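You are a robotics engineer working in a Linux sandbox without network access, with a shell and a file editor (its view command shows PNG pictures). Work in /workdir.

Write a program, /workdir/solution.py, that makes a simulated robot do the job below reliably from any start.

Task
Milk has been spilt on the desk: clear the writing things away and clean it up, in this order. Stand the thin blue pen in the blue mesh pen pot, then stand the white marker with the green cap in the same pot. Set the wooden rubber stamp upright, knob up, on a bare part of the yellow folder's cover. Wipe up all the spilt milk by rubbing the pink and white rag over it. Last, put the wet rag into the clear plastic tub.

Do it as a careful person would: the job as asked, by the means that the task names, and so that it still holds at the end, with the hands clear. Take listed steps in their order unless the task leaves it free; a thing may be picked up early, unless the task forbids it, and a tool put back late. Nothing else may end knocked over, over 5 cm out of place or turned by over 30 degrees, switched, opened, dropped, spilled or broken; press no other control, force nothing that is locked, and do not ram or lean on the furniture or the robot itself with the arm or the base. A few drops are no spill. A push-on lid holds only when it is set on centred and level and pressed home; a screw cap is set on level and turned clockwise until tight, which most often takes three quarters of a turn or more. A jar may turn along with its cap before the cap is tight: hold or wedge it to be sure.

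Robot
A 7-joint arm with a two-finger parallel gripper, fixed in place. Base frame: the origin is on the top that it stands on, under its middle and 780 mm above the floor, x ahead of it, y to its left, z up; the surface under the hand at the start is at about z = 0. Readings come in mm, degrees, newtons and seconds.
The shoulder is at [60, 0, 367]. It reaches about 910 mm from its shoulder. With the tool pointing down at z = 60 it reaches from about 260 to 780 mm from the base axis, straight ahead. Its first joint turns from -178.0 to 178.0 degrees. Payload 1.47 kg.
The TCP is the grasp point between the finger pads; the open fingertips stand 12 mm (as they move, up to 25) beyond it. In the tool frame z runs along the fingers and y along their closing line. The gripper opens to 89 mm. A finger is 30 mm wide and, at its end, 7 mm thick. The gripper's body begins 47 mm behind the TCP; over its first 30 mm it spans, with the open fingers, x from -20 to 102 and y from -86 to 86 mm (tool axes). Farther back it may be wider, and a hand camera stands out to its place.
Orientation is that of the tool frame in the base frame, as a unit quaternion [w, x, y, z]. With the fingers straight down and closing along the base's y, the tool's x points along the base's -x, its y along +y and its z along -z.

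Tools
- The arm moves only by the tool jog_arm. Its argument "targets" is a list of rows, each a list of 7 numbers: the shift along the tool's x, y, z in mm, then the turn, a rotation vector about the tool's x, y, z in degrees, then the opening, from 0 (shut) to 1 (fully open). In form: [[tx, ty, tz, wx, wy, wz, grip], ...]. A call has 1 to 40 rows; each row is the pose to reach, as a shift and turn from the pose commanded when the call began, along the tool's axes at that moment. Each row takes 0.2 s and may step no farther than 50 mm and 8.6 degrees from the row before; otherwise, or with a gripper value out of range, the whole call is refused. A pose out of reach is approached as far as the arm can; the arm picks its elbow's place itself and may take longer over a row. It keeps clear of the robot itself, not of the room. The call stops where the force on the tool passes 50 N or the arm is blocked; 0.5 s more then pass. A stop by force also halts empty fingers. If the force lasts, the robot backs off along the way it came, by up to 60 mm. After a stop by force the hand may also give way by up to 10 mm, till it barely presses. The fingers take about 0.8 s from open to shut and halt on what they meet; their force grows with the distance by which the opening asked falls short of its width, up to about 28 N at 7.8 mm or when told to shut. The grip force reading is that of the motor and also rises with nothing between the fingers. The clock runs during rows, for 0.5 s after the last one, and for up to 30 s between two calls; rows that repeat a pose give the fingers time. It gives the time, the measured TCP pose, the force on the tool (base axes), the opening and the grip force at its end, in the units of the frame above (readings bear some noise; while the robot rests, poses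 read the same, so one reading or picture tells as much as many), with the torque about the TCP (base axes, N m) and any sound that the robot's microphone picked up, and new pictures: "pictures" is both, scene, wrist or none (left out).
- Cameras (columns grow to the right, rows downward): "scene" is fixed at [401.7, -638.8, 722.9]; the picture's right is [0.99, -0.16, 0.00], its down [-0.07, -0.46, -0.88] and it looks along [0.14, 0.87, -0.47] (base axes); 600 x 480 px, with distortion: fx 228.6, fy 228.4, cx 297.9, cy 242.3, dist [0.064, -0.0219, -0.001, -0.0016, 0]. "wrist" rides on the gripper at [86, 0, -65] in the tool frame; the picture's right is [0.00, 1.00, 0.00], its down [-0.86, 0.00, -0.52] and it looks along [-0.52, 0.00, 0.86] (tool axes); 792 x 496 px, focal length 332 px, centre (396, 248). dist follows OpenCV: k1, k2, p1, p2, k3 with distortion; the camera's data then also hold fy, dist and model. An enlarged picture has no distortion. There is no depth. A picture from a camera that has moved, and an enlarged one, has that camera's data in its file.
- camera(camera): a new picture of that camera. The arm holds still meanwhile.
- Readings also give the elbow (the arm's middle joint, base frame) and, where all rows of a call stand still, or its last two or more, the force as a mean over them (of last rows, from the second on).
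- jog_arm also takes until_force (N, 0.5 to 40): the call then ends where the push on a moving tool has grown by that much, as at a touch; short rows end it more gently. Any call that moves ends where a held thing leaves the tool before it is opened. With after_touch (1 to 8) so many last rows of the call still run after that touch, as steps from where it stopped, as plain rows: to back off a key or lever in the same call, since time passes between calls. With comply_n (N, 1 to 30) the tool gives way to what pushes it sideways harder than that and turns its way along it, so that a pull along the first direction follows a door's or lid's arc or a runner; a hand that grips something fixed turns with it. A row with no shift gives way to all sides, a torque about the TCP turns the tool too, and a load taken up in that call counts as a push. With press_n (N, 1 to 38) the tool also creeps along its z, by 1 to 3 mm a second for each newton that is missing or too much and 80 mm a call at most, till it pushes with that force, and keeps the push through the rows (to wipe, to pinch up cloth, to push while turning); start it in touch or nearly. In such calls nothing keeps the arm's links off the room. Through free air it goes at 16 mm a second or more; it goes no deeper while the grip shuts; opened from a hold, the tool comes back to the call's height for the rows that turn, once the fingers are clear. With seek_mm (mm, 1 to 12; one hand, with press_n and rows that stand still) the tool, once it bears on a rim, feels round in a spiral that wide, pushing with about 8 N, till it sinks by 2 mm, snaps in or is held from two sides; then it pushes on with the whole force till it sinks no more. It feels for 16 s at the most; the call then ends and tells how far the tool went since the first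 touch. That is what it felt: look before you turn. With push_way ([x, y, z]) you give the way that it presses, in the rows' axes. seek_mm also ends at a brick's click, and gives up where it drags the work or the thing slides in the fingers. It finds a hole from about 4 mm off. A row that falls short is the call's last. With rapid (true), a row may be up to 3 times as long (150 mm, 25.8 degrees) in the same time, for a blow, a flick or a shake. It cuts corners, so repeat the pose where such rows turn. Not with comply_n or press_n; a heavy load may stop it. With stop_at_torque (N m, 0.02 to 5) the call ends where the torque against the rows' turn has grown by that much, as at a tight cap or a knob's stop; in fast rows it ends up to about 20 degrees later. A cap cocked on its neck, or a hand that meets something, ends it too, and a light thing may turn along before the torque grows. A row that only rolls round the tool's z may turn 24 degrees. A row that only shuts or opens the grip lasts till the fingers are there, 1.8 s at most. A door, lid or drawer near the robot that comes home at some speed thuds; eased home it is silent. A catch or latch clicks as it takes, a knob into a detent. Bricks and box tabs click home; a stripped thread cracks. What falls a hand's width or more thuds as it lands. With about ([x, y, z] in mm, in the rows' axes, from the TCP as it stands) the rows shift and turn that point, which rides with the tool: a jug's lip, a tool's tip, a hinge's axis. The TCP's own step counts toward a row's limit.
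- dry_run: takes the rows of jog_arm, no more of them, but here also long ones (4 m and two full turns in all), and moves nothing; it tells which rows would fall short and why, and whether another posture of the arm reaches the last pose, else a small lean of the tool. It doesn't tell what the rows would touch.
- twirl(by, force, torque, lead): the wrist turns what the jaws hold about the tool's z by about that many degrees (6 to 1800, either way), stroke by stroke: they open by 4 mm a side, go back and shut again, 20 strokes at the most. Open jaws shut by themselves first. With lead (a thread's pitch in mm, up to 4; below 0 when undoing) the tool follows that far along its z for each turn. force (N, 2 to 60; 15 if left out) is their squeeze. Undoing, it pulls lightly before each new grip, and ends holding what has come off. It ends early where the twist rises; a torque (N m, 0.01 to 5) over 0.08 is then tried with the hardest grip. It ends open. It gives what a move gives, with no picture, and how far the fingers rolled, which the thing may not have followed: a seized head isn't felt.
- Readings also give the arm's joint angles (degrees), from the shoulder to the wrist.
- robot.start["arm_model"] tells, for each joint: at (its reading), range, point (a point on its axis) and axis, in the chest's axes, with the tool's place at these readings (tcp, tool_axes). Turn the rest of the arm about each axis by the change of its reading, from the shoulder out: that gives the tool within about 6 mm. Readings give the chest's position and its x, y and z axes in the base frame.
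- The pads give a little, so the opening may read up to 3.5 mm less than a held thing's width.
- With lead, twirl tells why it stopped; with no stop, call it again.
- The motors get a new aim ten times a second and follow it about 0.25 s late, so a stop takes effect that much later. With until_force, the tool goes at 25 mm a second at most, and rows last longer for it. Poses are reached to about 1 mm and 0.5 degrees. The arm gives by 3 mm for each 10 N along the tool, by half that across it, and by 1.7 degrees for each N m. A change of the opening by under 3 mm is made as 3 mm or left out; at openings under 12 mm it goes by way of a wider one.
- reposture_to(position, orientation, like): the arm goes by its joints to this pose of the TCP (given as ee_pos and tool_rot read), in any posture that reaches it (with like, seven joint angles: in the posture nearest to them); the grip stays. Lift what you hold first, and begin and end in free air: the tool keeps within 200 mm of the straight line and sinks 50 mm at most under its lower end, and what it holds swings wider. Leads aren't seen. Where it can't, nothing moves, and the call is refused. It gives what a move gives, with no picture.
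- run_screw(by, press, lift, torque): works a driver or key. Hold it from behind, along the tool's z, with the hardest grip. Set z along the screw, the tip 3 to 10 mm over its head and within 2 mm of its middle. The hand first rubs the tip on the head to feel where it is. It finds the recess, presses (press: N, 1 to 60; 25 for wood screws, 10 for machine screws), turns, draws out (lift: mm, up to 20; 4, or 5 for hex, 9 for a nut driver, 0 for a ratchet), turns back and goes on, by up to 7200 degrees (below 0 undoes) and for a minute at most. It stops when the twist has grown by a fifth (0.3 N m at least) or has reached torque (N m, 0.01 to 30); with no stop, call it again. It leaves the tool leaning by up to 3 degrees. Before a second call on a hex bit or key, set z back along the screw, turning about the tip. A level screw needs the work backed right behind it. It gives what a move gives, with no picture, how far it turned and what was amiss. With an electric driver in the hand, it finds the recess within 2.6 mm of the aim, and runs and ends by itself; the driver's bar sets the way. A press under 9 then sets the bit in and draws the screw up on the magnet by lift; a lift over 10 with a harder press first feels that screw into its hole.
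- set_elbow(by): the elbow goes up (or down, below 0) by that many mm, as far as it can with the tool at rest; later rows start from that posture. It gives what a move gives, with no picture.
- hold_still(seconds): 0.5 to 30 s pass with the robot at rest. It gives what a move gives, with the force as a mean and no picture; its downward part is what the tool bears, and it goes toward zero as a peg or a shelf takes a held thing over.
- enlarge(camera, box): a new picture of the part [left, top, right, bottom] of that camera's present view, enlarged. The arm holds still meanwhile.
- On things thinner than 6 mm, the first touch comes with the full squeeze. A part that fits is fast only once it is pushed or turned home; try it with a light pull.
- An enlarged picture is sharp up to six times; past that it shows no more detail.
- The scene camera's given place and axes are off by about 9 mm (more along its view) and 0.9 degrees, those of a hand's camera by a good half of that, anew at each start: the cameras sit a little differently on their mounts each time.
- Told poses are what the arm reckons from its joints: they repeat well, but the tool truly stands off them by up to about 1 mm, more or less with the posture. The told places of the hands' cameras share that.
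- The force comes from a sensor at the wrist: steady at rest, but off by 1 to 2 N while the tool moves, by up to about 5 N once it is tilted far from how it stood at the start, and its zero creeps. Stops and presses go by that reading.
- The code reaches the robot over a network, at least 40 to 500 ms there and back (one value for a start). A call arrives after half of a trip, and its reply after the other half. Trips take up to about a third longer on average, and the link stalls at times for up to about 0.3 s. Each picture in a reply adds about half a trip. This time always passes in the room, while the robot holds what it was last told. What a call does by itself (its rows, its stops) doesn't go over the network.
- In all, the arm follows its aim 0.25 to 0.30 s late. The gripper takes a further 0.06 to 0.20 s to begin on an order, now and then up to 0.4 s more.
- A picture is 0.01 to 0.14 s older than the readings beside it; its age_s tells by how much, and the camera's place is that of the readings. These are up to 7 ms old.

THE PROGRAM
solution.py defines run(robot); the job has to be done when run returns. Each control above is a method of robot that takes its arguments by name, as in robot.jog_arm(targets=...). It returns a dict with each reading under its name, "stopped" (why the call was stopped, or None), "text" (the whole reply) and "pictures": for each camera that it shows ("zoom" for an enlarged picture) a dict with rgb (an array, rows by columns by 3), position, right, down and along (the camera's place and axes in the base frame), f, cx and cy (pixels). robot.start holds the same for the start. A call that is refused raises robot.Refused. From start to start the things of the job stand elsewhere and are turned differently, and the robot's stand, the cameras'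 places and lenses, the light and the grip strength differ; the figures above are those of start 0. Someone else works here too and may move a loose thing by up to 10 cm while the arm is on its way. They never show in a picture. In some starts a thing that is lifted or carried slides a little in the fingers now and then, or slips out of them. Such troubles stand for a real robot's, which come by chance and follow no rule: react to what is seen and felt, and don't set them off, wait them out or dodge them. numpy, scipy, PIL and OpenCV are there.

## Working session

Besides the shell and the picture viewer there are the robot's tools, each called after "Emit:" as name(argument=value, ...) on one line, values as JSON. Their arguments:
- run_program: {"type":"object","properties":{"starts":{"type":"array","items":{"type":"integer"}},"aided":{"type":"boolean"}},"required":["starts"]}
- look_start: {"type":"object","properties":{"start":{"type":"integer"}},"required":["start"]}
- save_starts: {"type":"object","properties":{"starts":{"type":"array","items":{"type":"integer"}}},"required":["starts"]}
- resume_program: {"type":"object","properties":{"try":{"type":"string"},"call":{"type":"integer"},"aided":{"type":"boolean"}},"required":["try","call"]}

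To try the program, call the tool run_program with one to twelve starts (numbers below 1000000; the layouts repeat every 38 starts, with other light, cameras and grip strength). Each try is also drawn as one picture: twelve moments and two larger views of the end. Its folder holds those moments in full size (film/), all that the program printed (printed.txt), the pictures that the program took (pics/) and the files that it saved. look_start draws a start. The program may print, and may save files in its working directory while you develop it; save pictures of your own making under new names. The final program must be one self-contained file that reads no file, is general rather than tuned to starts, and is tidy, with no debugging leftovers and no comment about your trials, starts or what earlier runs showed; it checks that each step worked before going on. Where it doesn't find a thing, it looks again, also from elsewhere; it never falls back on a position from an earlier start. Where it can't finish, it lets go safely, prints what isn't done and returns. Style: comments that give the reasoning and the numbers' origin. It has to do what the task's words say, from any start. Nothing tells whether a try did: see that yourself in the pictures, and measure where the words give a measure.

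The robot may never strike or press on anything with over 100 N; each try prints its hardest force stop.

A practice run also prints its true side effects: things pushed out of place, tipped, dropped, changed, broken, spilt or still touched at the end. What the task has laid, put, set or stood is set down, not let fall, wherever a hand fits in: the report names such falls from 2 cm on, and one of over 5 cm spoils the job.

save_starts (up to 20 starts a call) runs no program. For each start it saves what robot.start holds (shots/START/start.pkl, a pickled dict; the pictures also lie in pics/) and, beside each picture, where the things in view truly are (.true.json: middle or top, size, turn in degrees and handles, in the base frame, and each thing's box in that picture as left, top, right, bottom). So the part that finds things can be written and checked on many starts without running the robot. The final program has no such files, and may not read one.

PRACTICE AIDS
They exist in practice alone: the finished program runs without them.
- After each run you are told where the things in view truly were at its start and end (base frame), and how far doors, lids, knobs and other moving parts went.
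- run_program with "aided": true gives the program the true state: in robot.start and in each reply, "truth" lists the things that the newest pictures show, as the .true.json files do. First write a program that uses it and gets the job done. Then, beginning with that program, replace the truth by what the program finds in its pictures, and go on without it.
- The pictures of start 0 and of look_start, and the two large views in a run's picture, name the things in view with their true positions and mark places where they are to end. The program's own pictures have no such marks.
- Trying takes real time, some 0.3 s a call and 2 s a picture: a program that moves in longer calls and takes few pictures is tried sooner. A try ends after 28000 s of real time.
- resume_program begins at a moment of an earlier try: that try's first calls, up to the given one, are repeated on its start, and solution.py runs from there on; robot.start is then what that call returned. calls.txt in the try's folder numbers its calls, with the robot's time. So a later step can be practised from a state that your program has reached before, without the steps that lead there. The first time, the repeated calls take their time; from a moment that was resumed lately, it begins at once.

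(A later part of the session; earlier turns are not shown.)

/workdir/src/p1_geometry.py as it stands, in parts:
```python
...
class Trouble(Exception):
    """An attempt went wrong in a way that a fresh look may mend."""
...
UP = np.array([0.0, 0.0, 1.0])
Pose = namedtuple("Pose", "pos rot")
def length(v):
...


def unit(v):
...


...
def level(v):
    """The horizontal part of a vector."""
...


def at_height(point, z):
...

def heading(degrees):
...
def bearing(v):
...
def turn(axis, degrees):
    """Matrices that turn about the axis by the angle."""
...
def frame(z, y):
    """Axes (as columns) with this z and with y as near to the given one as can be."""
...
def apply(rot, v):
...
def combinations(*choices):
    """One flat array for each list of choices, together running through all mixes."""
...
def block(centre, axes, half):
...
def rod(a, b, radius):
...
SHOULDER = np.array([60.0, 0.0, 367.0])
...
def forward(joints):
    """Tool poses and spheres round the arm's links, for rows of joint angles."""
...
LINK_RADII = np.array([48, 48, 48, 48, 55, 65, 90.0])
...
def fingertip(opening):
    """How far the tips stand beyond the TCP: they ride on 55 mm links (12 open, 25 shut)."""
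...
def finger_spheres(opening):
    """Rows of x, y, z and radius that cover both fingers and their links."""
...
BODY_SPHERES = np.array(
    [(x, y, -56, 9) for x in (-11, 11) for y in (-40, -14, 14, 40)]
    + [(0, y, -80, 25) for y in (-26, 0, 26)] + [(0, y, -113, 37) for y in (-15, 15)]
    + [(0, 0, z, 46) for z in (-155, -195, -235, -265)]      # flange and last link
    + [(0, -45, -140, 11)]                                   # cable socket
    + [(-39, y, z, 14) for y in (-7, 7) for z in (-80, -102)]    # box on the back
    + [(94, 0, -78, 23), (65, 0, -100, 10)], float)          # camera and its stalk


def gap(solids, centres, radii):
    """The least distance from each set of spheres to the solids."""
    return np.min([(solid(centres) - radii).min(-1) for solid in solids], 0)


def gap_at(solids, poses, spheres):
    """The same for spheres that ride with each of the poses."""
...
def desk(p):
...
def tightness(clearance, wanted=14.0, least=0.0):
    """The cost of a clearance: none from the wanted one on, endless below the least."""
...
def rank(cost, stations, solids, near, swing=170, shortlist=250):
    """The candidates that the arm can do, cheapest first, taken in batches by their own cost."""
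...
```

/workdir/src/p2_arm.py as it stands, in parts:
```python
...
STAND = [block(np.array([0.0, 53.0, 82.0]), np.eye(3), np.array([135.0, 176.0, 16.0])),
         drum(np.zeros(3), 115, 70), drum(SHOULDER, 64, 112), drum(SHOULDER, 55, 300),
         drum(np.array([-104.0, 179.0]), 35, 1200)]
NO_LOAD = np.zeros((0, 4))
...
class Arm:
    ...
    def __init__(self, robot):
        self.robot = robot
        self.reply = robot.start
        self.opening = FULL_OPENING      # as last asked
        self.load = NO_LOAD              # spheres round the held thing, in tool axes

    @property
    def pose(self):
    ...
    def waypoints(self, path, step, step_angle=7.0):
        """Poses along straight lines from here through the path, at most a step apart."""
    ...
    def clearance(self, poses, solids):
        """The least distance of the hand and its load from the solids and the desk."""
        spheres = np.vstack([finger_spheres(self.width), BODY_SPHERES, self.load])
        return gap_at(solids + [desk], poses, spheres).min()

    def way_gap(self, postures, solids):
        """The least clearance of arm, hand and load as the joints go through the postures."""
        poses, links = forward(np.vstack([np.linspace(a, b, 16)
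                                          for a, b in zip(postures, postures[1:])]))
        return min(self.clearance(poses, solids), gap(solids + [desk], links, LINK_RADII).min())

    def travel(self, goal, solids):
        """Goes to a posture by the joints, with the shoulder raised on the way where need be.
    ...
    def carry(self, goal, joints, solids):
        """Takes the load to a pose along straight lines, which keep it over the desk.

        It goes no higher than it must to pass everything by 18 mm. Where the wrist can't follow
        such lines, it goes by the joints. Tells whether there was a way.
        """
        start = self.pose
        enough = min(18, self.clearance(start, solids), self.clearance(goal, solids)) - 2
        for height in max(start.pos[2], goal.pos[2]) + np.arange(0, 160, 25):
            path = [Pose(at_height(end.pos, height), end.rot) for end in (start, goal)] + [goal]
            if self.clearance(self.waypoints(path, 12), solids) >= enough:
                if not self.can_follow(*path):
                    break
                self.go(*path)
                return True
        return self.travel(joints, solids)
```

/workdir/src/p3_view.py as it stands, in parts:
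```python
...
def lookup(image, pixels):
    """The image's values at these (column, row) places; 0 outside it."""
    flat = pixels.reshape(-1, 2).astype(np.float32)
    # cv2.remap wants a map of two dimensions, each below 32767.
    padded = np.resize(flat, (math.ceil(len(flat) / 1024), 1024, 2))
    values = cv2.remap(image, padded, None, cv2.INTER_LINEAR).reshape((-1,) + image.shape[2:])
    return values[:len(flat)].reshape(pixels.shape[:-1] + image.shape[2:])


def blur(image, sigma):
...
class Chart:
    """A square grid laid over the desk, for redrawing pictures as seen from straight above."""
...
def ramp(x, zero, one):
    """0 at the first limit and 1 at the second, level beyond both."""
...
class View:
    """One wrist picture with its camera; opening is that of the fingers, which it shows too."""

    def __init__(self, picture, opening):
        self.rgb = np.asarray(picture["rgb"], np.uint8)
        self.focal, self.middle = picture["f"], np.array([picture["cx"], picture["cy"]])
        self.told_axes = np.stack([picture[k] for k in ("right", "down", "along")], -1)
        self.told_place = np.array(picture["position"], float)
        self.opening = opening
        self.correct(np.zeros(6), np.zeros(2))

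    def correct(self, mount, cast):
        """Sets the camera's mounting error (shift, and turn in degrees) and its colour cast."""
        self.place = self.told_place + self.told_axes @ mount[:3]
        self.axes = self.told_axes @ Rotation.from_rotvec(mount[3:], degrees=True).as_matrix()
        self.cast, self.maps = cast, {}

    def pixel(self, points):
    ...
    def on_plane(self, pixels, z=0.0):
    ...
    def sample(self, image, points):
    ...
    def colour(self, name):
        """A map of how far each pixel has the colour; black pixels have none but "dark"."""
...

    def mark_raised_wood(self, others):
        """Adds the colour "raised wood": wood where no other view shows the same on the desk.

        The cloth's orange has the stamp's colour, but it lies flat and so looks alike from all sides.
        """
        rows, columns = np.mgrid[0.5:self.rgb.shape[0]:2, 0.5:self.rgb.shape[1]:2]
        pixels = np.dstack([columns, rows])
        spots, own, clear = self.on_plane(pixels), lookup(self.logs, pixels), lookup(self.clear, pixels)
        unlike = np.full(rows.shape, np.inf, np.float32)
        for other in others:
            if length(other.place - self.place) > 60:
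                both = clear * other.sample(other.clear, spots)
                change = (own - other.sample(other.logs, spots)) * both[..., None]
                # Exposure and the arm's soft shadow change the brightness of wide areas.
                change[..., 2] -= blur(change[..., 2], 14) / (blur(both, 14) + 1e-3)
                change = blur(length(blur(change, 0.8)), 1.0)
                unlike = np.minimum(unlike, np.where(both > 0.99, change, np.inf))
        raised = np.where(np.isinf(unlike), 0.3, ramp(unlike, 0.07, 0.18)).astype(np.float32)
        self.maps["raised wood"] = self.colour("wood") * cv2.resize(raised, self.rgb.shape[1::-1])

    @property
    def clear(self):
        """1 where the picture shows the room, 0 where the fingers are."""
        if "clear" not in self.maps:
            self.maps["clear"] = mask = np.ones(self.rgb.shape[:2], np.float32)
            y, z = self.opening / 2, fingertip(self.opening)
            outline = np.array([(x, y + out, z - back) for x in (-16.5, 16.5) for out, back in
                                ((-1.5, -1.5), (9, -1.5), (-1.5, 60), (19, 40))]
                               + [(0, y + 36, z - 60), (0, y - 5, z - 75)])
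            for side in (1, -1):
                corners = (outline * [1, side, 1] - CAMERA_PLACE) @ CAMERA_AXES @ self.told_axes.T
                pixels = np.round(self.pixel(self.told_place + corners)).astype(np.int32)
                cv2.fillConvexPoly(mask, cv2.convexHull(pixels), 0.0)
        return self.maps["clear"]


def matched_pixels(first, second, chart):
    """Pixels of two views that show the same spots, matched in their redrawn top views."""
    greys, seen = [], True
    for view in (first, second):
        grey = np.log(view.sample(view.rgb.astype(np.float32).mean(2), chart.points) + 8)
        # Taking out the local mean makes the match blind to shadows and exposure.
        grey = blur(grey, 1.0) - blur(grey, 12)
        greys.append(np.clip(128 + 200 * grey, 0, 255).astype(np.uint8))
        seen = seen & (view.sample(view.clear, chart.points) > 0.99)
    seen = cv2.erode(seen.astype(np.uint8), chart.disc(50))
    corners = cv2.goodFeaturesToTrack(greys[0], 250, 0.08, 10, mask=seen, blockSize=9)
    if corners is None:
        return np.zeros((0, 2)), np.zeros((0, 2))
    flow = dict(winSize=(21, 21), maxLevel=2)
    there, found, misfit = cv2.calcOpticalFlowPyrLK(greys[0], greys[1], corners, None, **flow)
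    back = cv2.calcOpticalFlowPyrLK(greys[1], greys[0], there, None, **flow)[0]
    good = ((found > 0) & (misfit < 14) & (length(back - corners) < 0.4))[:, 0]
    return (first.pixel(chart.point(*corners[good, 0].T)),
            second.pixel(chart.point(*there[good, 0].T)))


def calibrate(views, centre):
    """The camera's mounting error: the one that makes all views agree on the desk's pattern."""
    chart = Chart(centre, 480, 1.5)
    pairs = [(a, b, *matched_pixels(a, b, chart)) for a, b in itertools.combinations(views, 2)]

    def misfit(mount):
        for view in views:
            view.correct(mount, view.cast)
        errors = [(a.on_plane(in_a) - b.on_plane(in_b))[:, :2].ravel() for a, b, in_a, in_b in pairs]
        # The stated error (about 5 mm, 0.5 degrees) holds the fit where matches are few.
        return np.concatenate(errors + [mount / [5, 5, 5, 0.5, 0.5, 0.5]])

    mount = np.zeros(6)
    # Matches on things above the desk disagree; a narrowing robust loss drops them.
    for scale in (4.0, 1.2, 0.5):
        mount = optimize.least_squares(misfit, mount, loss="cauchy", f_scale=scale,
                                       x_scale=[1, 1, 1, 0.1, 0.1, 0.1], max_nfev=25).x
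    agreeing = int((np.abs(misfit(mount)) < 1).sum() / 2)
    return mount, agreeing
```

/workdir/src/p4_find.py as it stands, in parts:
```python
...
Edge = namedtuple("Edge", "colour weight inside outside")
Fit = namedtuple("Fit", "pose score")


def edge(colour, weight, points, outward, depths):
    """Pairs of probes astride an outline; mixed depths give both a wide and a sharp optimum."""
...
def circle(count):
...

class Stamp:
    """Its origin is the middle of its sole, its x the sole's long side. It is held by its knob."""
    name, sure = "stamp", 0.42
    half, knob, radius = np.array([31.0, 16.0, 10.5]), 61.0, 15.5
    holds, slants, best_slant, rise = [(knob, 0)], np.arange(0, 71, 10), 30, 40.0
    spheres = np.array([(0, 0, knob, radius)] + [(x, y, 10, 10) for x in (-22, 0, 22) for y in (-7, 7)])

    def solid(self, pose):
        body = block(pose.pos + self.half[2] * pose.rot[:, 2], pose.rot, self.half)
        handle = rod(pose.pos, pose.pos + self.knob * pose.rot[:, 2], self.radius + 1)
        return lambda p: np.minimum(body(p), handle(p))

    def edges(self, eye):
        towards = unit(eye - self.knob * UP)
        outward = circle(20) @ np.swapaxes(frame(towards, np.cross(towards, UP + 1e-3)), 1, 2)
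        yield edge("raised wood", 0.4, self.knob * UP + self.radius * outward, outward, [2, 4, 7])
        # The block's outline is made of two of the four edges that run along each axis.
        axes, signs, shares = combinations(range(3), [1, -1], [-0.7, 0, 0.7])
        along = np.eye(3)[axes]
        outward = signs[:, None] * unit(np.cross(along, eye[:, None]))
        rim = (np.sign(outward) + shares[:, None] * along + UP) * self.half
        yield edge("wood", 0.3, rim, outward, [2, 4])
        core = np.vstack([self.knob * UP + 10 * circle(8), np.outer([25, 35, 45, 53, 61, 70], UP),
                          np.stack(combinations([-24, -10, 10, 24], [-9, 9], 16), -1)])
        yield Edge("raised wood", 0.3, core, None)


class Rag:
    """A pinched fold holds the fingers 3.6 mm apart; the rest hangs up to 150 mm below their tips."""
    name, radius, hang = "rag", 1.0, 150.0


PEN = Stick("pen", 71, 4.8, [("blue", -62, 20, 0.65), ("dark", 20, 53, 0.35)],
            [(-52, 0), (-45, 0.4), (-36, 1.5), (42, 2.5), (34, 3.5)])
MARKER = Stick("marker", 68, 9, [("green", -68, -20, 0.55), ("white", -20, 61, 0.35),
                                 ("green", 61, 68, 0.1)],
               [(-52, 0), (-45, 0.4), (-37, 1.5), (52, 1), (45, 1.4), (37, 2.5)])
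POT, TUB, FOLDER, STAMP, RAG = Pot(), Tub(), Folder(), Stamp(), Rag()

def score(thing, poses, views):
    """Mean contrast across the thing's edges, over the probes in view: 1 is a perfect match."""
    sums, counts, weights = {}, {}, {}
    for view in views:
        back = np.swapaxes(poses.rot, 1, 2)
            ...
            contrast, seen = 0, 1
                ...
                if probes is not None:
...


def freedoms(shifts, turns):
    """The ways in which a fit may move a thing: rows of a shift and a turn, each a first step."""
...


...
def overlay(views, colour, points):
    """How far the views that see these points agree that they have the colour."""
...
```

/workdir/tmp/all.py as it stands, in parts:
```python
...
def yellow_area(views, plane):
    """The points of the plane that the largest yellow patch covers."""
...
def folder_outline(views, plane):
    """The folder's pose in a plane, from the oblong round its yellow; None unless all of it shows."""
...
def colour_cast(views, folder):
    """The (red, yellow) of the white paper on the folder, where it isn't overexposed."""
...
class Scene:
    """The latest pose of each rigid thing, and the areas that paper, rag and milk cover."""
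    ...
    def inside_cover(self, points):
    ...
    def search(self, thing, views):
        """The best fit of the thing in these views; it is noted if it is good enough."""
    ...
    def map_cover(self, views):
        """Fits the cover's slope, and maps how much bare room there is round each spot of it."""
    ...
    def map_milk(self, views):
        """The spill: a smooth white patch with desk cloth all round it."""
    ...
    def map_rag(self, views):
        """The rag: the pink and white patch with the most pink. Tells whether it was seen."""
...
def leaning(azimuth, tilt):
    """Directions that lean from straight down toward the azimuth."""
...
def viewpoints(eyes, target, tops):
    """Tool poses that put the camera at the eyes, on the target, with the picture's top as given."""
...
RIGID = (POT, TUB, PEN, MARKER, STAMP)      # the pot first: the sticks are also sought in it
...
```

```bash
cd /workdir && python3 - <<'EOF'
import re
def sub(path, old, new, count=1):
    s=open(path).read()
    assert old in s, (path, old[:60])
    open(path,'w').write(s.replace(old,new,count))

# ---- p1: outlines of the robot for masking
sub('src/p1_geometry.py','''def gap(solids, centres, radii):''','''def finger_outlines(tool, opening):
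    """For each finger, the corners of a hull round it, in the base frame."""
    y, z = opening / 2, fingertip(opening)
    corners = np.array([(x, y + out, z - back) for x in (-16.5, 16.5) for out, back in
                        ((-1.5, -1.5), (9, -1.5), (-1.5, 60), (19, 40))]
                       + [(0, y + 36, z - 60), (0, y - 5, z - 75)])
    return [tool.pos + corners * [1, side, 1] @ tool.rot.T for side in (1, -1)]


def arm_outlines(tool, joints):
    """The same for the hand's body, its camera, and each link down to the stand."""
    body = np.column_stack([tool.pos + BODY_SPHERES[:, :3] @ tool.rot.T, BODY_SPHERES[:, 3]])
    links = np.column_stack([forward([joints])[1][0], LINK_RADII])
    shoulder, foot = [*SHOULDER, 85], [*at_height(SHOULDER, 100), 64]
    ways = unit(np.stack(combinations(*[[-1, 0, 1]] * 3), -1))
    return [(part[:, None, :3] + part[:, None, 3:] * ways).reshape(-1, 3) for part in map(np.array, (
        body[:-2], body[-2:], [body[-8], *links[:2]], links, [links[-1], shoulder], [shoulder, foot]))]


def gap(solids, centres, radii):''')
sub('src/p1_geometry.py','''    + [(0, 0, z, 46) for z in (-155, -195, -235, -265)]      # flange and last link
    + [(0, -45, -140, 11)]                                   # cable socket
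    + [(-39, y, z, 14) for y in (-7, 7) for z in (-80, -102)]    # box on the back
''','''    + [(-39, y, z, 14) for y in (-7, 7) for z in (-80, -102)]    # box on the back
    + [(0, -45, -140, 11)]                                   # cable socket
    + [(0, 0, z, 46) for z in (-155, -195, -235, -265)]      # flange and last link
''')
sub('src/p1_geometry.py','[body[-8], *links[:2]]','[body[-3], *links[:2]]')

# ---- p2: limp load
sub('src/p2_arm.py','''        self.load = NO_LOAD              # spheres round the held thing, in tool axes
''','''        self.load = NO_LOAD              # spheres round the held thing, in tool axes
        self.limp = False                # whether they hang straight down instead
''')
sub('src/p2_arm.py','''        """The least distance of the hand and its load from the solids and the desk."""
        spheres = np.vstack([finger_spheres(self.width), BODY_SPHERES, self.load])
        return gap_at(solids + [desk], poses, spheres).min()
''','''        """For each pose, the least distance of the hand and its load from the solids and the desk."""
        solids = solids + [desk]
        clearance = gap_at(solids, poses, np.vstack([finger_spheres(self.width), BODY_SPHERES]))
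        if len(self.load):
            riding = Pose(poses.pos, np.eye(3)) if self.limp else poses
            clearance = np.minimum(clearance, gap_at(solids, riding, self.load))
        return clearance
''')
sub('src/p2_arm.py','return min(self.clearance(poses, solids), gap(solids + [desk], links, LINK_RADII).min())','return min(*self.clearance(poses, solids), *gap(solids + [desk], links, LINK_RADII))')
sub('src/p2_arm.py','if self.clearance(self.waypoints(path, 12), solids) >= enough:','if self.clearance(self.waypoints(path, 12), solids).min() >= enough:')

# ---- p3: view with general hidden parts
sub('src/p3_view.py','''    """One wrist picture with its camera; opening is that of the fingers, which it shows too."""

    def __init__(self, picture, opening):''','''    """One picture with its camera. Hidden lists the robot's parts that may block its sight."""

    def __init__(self, picture, hidden):''')
sub('src/p3_view.py','self.opening = opening\n','self.hidden = hidden\n')
s=open('src/p3_view.py').read()
a=s.index('    def mark_raised_wood'); b=s.index('def matched_pixels')
s=s[:a]+'''    def mark_raised_wood(self, others):
        """Adds the colour "raised wood": wood where other views show something else on the desk.

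        The cloth's orange has the stamp's colour, but it lies flat and so looks alike from all sides.
        """
        rows, columns = np.mgrid[0.5:self.rgb.shape[0]:2, 0.5:self.rgb.shape[1]:2]
        pixels = np.dstack([columns, rows])
        spots, own, clear = self.on_plane(pixels), lookup(self.logs, pixels), lookup(self.clear, pixels)
        least, total, count = np.ones_like(clear), 0.03, 0.1      # unseen spots get 0.3
        for other in others:
            if length(other.place - self.place) > 60:
                both = (clear * other.sample(other.clear, spots) > 0.99).astype(np.float32)
                change = (own - other.sample(other.logs, spots)) * both[..., None]
                change[..., :2] -= (self.cast - other.cast) * both[..., None]
                # Exposure and the arm's soft shadow change the brightness of wide areas.
                change[..., 2] -= blur(change[..., 2], 14) / (blur(both, 14) + 1e-3)
                unlike = ramp(blur(length(blur(change, 0.8)), 1.0), 0.07, 0.18)
                least = np.where(both > 0, np.minimum(least, unlike), least)
                total, count = total + both * unlike, count + both
        # The least misses where the stamp overlaps itself; the mean also marks what it hides.
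        raised = ((np.minimum(least, total / count) + total / count) / 2).astype(np.float32)
        self.maps["raised wood"] = self.colour("wood") * cv2.resize(raised, self.rgb.shape[1::-1])

    @property
    def clear(self):
        """1 where the picture shows the room, 0 where the robot is."""
        if "clear" not in self.maps:
            self.maps["clear"] = mask = np.ones(self.rgb.shape[:2], np.float32)
            for corners in self.hidden:
                pixels = np.round(np.clip(self.pixel(corners), -2e4, 2e4)).astype(np.int32)
                cv2.fillConvexPoly(mask, cv2.convexHull(pixels), 0.0)
        return self.maps["clear"]


'''+s[b:]
a=s.index('def calibrate')
s=s[:a]+'''def calibrate(views, pairs, chart, doubt):
    """The mounting error of the views' camera: it makes the pairs agree on the desk's pattern.

    doubt is its stated size (mm, degrees), which holds the fit where matches are few.
    Also returns how many matches agree.
    """
    matches = [(a, b, *matched_pixels(a, b, chart)) for a, b in pairs]

    def misfit(mount):
        for view in views:
            view.correct(mount, view.cast)
        errors = [(a.on_plane(in_a) - b.on_plane(in_b))[:, :2].ravel() for a, b, in_a, in_b in matches]
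        return np.concatenate(errors + [mount / np.repeat(doubt, 3)])

    mount = views[0].mount
    # Matches on things above the desk disagree; a narrowing robust loss drops them.
    for scale in (8.0, 3.0, 1.2, 0.5):
        mount = optimize.least_squares(misfit, mount, loss="cauchy", f_scale=scale,
                                       x_scale=[1, 1, 1, 0.1, 0.1, 0.1], max_nfev=25).x
    return mount, int((np.abs(misfit(mount)) < 1).sum() / 2)


def cast_between(views, known, points):
    """The colour cast of the views' camera, from spots that views of a known cast show as well."""
    changes = []
    for a, b in itertools.product(views, known):
        both = points[a.sample(a.clear, points) * b.sample(b.clear, points) > 0.99]
        changes.append((a.sample(a.logs, both) - b.sample(b.logs, both))[:, :2] + b.cast)
    return np.median(np.vstack(changes + [np.zeros((1, 2))]), 0)
'''
s=s.replace('self.cast, self.maps = cast, {}','self.mount, self.cast, self.maps = mount, cast, {}')
s=s.replace('flow = dict(winSize=(21, 21), maxLevel=2)','flow = dict(winSize=(21, 21), maxLevel=3)')
s=s.replace('''    # cv2.remap wants''','''    if not len(flat):
        return np.zeros(pixels.shape[:-1] + image.shape[2:], image.dtype)
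    # cv2.remap wants''')
open('src/p3_view.py','w').write(s)

# ---- p4: stamp edges, sight
s=open('src/p4_find.py').read()
a=s.index('class Stamp'); b=s.index('PEN = Stick')
s=s[:a]+'''class Stamp:
    """Its origin is the middle of its sole, its x the sole's long side. It is held by its knob."""
    name, sure = "stamp", 0.5
    half, knob, radius = np.array([31.0, 16.0, 10.5]), 62.0, 15.5
    holds, slants, best_slant, rise = [(knob, 0)], np.arange(0, 71, 10), 30, 40.0
    spheres = np.array([(0, 0, knob, radius)] + [(x, y, 10, 10) for x in (-22, 0, 22) for y in (-7, 7)])

    def solid(self, pose):
        body = block(pose.pos + self.half[2] * pose.rot[:, 2], pose.rot, self.half)
        handle = rod(pose.pos, pose.pos + self.knob * pose.rot[:, 2], self.radius + 1)
        return lambda p: np.minimum(body(p), handle(p))

    def edges(self, eye):
        """On the cloth's orange it shows by a fine outline alone, round a knob without pattern."""
        towards, knob = unit(eye - self.knob * UP), self.knob * UP
        outward = circle(20) @ frame(towards, np.cross(towards, UP + 1e-3)).mT
        yield edge(ANY_STEP, 0.45, knob + self.radius * outward, outward, [1.3])
        yield edge(ANY_STEP, -0.25, knob + 0.6 * self.radius * outward, outward, [1.3])
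        yield edge("raised wood", 0.1, knob + self.radius * outward, outward, [3, 7])
        # The block's outline is made of two of the four rounded edges along each axis.
        axes, signs, shares = combinations(range(3), [1, -1], [-0.7, 0, 0.7])
        along = np.eye(3)[axes]
        outward = signs[:, None] * unit(np.cross(along, eye[:, None]))
        rim = (np.sign(outward) + shares[:, None] * along + UP) * (self.half - 1.6)
        yield edge(ANY_STEP, 0.25, rim, outward, [1.3])
        core = np.vstack([knob + 10 * circle(8), np.outer([25, 35, 45, 53, 61, 70], UP),
                          np.stack(combinations([-24, -10, 10, 24], [-9, 9], 16), -1)])
        yield Edge("raised wood", 0.3, core, None)


class Rag:
    """A pinched fold holds the fingers 3.6 mm apart; the rest hangs 145 mm below their tips."""
    name, radius = "rag", 1.0
    spheres = np.array([(0, 0, -80, 45), (0, 0, -125, 45.0)])


'''+s[b:]
a=s.index('def score'); b=s.index('def freedoms')
s=s[:a]+'''def contrast(view, colour, inside, outside):
    """How clearly the view shows an edge at each pair of probes, and whether it shows them."""
    seen = lookup(view.clear, inside)
    if outside is None:
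        return lookup(view.colour(colour), inside), seen
    seen = seen * lookup(view.clear, outside)
    if colour is ANY_STEP:
        step = ramp(length(lookup(view.logs, inside) - lookup(view.logs, outside)), 0.04, 0.2)
        return step * (0.3 + 0.7 * lookup(view.colour("wood"), inside)), seen
    return lookup(view.colour(colour), inside) - lookup(view.colour(colour), outside), seen


def appraise(thing, poses, views):
    """For each pose, the mean contrast across the thing's edges (1 at best), and its sight.

    The sight is the number of whole views that the probes in view add up to.
    """
    sums, counts, weights = {}, {}, {}
    for view in views:
        for i, part in enumerate(thing.edges(apply(poses.rot.mT, view.place - poses.pos))):
            pixels = [None if probes is None else view.pixel(poses.pos[:, None] + probes @ poses.rot.mT)
                      for probes in (part.inside, part.outside)]
            values, seen = contrast(view, part.colour, *pixels)
            sums[i] = sums.get(i, 0) + (values * seen).mean(1)
            counts[i] = counts.get(i, 0) + seen.mean(1)
            weights[i] = part.weight
    # What few of the views show, or only in part, doesn't count in full.
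    enough = np.interp(len(views), [1, 2, 7], [0.6, 0.8, 2.5])
    return (sum(weights[i] * sums[i] / np.maximum(counts[i], enough) for i in sums),
            np.mean(list(counts.values()), 0))


def score(thing, poses, views):
    return appraise(thing, poses, views)[0]


'''+s[b:]
s=s.replace('''Fit = namedtuple("Fit", "pose score")
''','''Fit = namedtuple("Fit", "pose score")
ANY_STEP = "any step from wood"
''')
open('src/p4_find.py','w').write(s)
EOF
cat > src/p7_eyes.py <<'EOF'


# ----------------------------------------------------------------------------------
# Looking
# ----------------------------------------------------------------------------------

# Eye, target and the picture's top for a survey, from the robot's base along the folder's
# sides. Together they show each part of the desk from three sides or more.
SURVEY = [((560, 130, 560), (600, 170, 0), 20), ((690, 70, 430), (760, 70, 0), 0),
          ((585, -170, 400), (600, -60, 0), 90), ((540, 60, 400), (510, 10, 0), 0),
          ((480, -130, 400), (330, -35, 0), 0), ((460, 60, 390), (250, -5, 0), 0)]


class Eyes:
    """Takes pictures with both cameras, and keeps the scene up to date by them."""

    def __init__(self, robot, arm):
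        self.robot, self.arm = robot, arm
        self.fixed = robot.camera(camera="scene")["pictures"]["scene"]
        self.errors = dict.fromkeys(("wrist", "scene"), (np.zeros(6), np.zeros(2)))
        self.calibrated = set()
        self.scene = None

    def solids(self):
        if self.scene is None:      # until the desk is known, stay above the screen's height
            return STAND + [lambda p: p[..., 2] - 310]
        return self.scene.solids()

    def snap(self):
        view = View(self.robot.camera(camera="wrist")["pictures"]["wrist"],
                    finger_outlines(self.arm.pose, self.arm.width))
        view.correct(*self.errors["wrist"])
        return view

    def watch(self, point, width):
        """The fixed camera's enlarged view of so many mm round a point, or of the nearest part."""
        arm, whole = self.arm, View(self.fixed, [])
        local = (point - whole.place) @ whole.axes
        slope = local[:2] / max(local[2], 150)
        middle = whole.middle + whole.focal * slope * (1 + self.fixed["dist"][0] * min(slope @ slope, 1))
        size = np.array(whole.rgb.shape[1::-1], float)
        half = size / 2 * np.clip(whole.focal * width / max(local[2], 150) / size[0], 1 / 6, 0.9)
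        middle = np.clip(middle, half + 1, size - half - 1)
        box = np.round([*(middle - half), *(middle + half)]).astype(int).tolist()
        view = View(self.robot.enlarge(camera="scene", box=box)["pictures"]["zoom"],
                    finger_outlines(arm.pose, arm.width) + arm_outlines(arm.pose, arm.joints))
        view.correct(*self.errors["scene"])
        return view

    def glance(self, point):
        """Views from where the hand is. The fixed camera often shows what the fingers hide."""
        return [self.snap()] + ([self.watch(point, 460)] if "scene" in self.calibrated else [])

    def look(self, poses, cost):
        """A list with the view from the best of these poses; empty if none can be reached."""
        arm, solids = self.arm, self.solids()
        cost = cost + tightness(arm.clearance(poses, solids), 40, 15)
        for option in rank(cost, [poses], solids, arm.joints)[:3]:
            if arm.travel(option.joints, solids):
                return [self.snap()]
        return []

    def look_from(self, eye, target, top):
        """Looks from about there; the eye may give way outward or upward, the picture may turn."""
        out, up, roll = combinations([0, 50], [0, 50], [0, -15, 15, -30, 30, -60, 60])
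        eyes = eye + np.outer(out, unit(level(eye))) + np.outer(up, UP)
        return self.look(viewpoints(eyes, target, heading(top + roll)),
                         (out + up) / 30 + (roll / 17) ** 2)

    def look_at(self, target, count=2, distance=290):
        """Steep, close views of a point, from places at least 120 mm apart."""
        azimuth, tilt, top = combinations(np.arange(0.0, 360, 45), [12.0, 24.0, 36.0],
                                          np.arange(0.0, 360, 30))
        eyes = target - distance * leaning(azimuth, tilt)
        poses, cost, views = viewpoints(eyes, target, heading(top)), (tilt / 16) ** 2, []
        for _ in range(count):
            views += self.look(poses, cost)
            for view in views[-1:]:
                cost = np.where(length(eyes - view.place) < 120, np.inf, cost)
        return views

    def find_folder(self):
        """Looks ahead, then to either side, from high up, until the whole folder has been seen."""
        plane = Pose(25 * UP, np.eye(3))      # the cover's mean height
        for azimuth in (0.0, 50.0, -50.0):
            views = self.look_from(480 * heading(azimuth) + 620 * UP, 540 * heading(azimuth), azimuth)
            yellow = yellow_area(views, plane) if views else []
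            if len(yellow) > 200 and folder_outline(views, plane) is None:
                toward = bearing(yellow.mean(0))
                views += self.look_from(470 * heading(toward - 15) + 600 * UP,
                                        600 * heading(toward), toward)
            folder = folder_outline(views, plane) if views else None
            if folder is not None:
                return folder
        raise Trouble("the yellow folder is nowhere to be seen")

    def survey(self, held):
        """Looks the whole desk over and finds everything on it anew."""
        self.scene = scene = self.scene or Scene(self.find_folder())
        axes, views, fixed = scene.room.rot, [], []
        for number, (eye, target, top) in enumerate(SURVEY):
            views += self.look_from(axes @ eye, axes @ target, bearing(axes[:, 0]) + top)
            if "scene" not in self.calibrated and number % 2:
                fixed.append(self.watch(axes @ [540, 20, 0], 800))
        if len(views) < 3:
            raise Trouble("the desk can't be looked over")
        self.calibrate(views, fixed, Chart(axes @ [520, 0, 0], 480, 1.5))
        scene.survey = views
        if STAMP not in scene.poses or scene.inside_cover(scene.poses[STAMP].pos) < 0:
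            scene.map_cover(views)
        if scene.milk is None:
            scene.map_milk(views)
        if held is not RAG:
            scene.map_rag(views)
        for thing in RIGID:
            if thing is not held:
                self.locate(thing)

    def calibrate(self, views, fixed, chart):
        """The wrist camera is set right by its own views, the fixed one by the wrist camera's."""
        if "wrist" not in self.calibrated:
            mount, agreeing = calibrate(views, itertools.combinations(views, 2), chart, [5, 0.5])
            self.set_right("wrist", views, mount, colour_cast(views, self.scene.poses[FOLDER]), agreeing)
        if fixed:
            for _ in range(2):      # it starts far off, and finds more matches the second time
                mount, agreeing = calibrate(fixed, itertools.product(fixed, views), chart, [10, 0.9])
            spots = chart.points[::8, ::8].reshape(-1, 3)
            cloth = spots[overlay(views, "cloth", spots) > 0.9]
            self.set_right("scene", fixed, mount, cast_between(fixed, views, cloth), agreeing)

    def set_right(self, camera, views, mount, cast, agreeing):
        self.errors[camera] = mount, cast
        for view in views:
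            view.correct(mount, cast)
        if agreeing > 100:      # good views give several hundred
            self.calibrated.add(camera)

    def locate(self, thing):
        """Seeks a thing in the survey; where its best fit is weak, looks there closely as well."""
        scene = self.scene
        for _ in range(2):
            best = scene.best_fit(thing, scene.survey)
            if best.pose is None:
                break
            scene.poses[thing] = best.pose
            if best.score > thing.sure + 0.1:
                return
            closer = self.look_at(at_height(best.pose.pos, 30))
            scene.survey += closer
            if closer and scene.search(thing, closer):
                return
            del scene.poses[thing]
        scene.poses.pop(thing, None)
EOF
git -C /workdir status >/dev/null 2>&1 || (cd /workdir && git init -q . && printf 'runs/\nshots/\ntmp/\nstart0/\n__pycache__/\n' > .gitignore); git add -A >/dev/null; git -c user.name=a -c user.email=a@b commit -qm wip; echo done
```

```text
donebash: git: command not found
bash: git: command not found
bash: git: command not found
```

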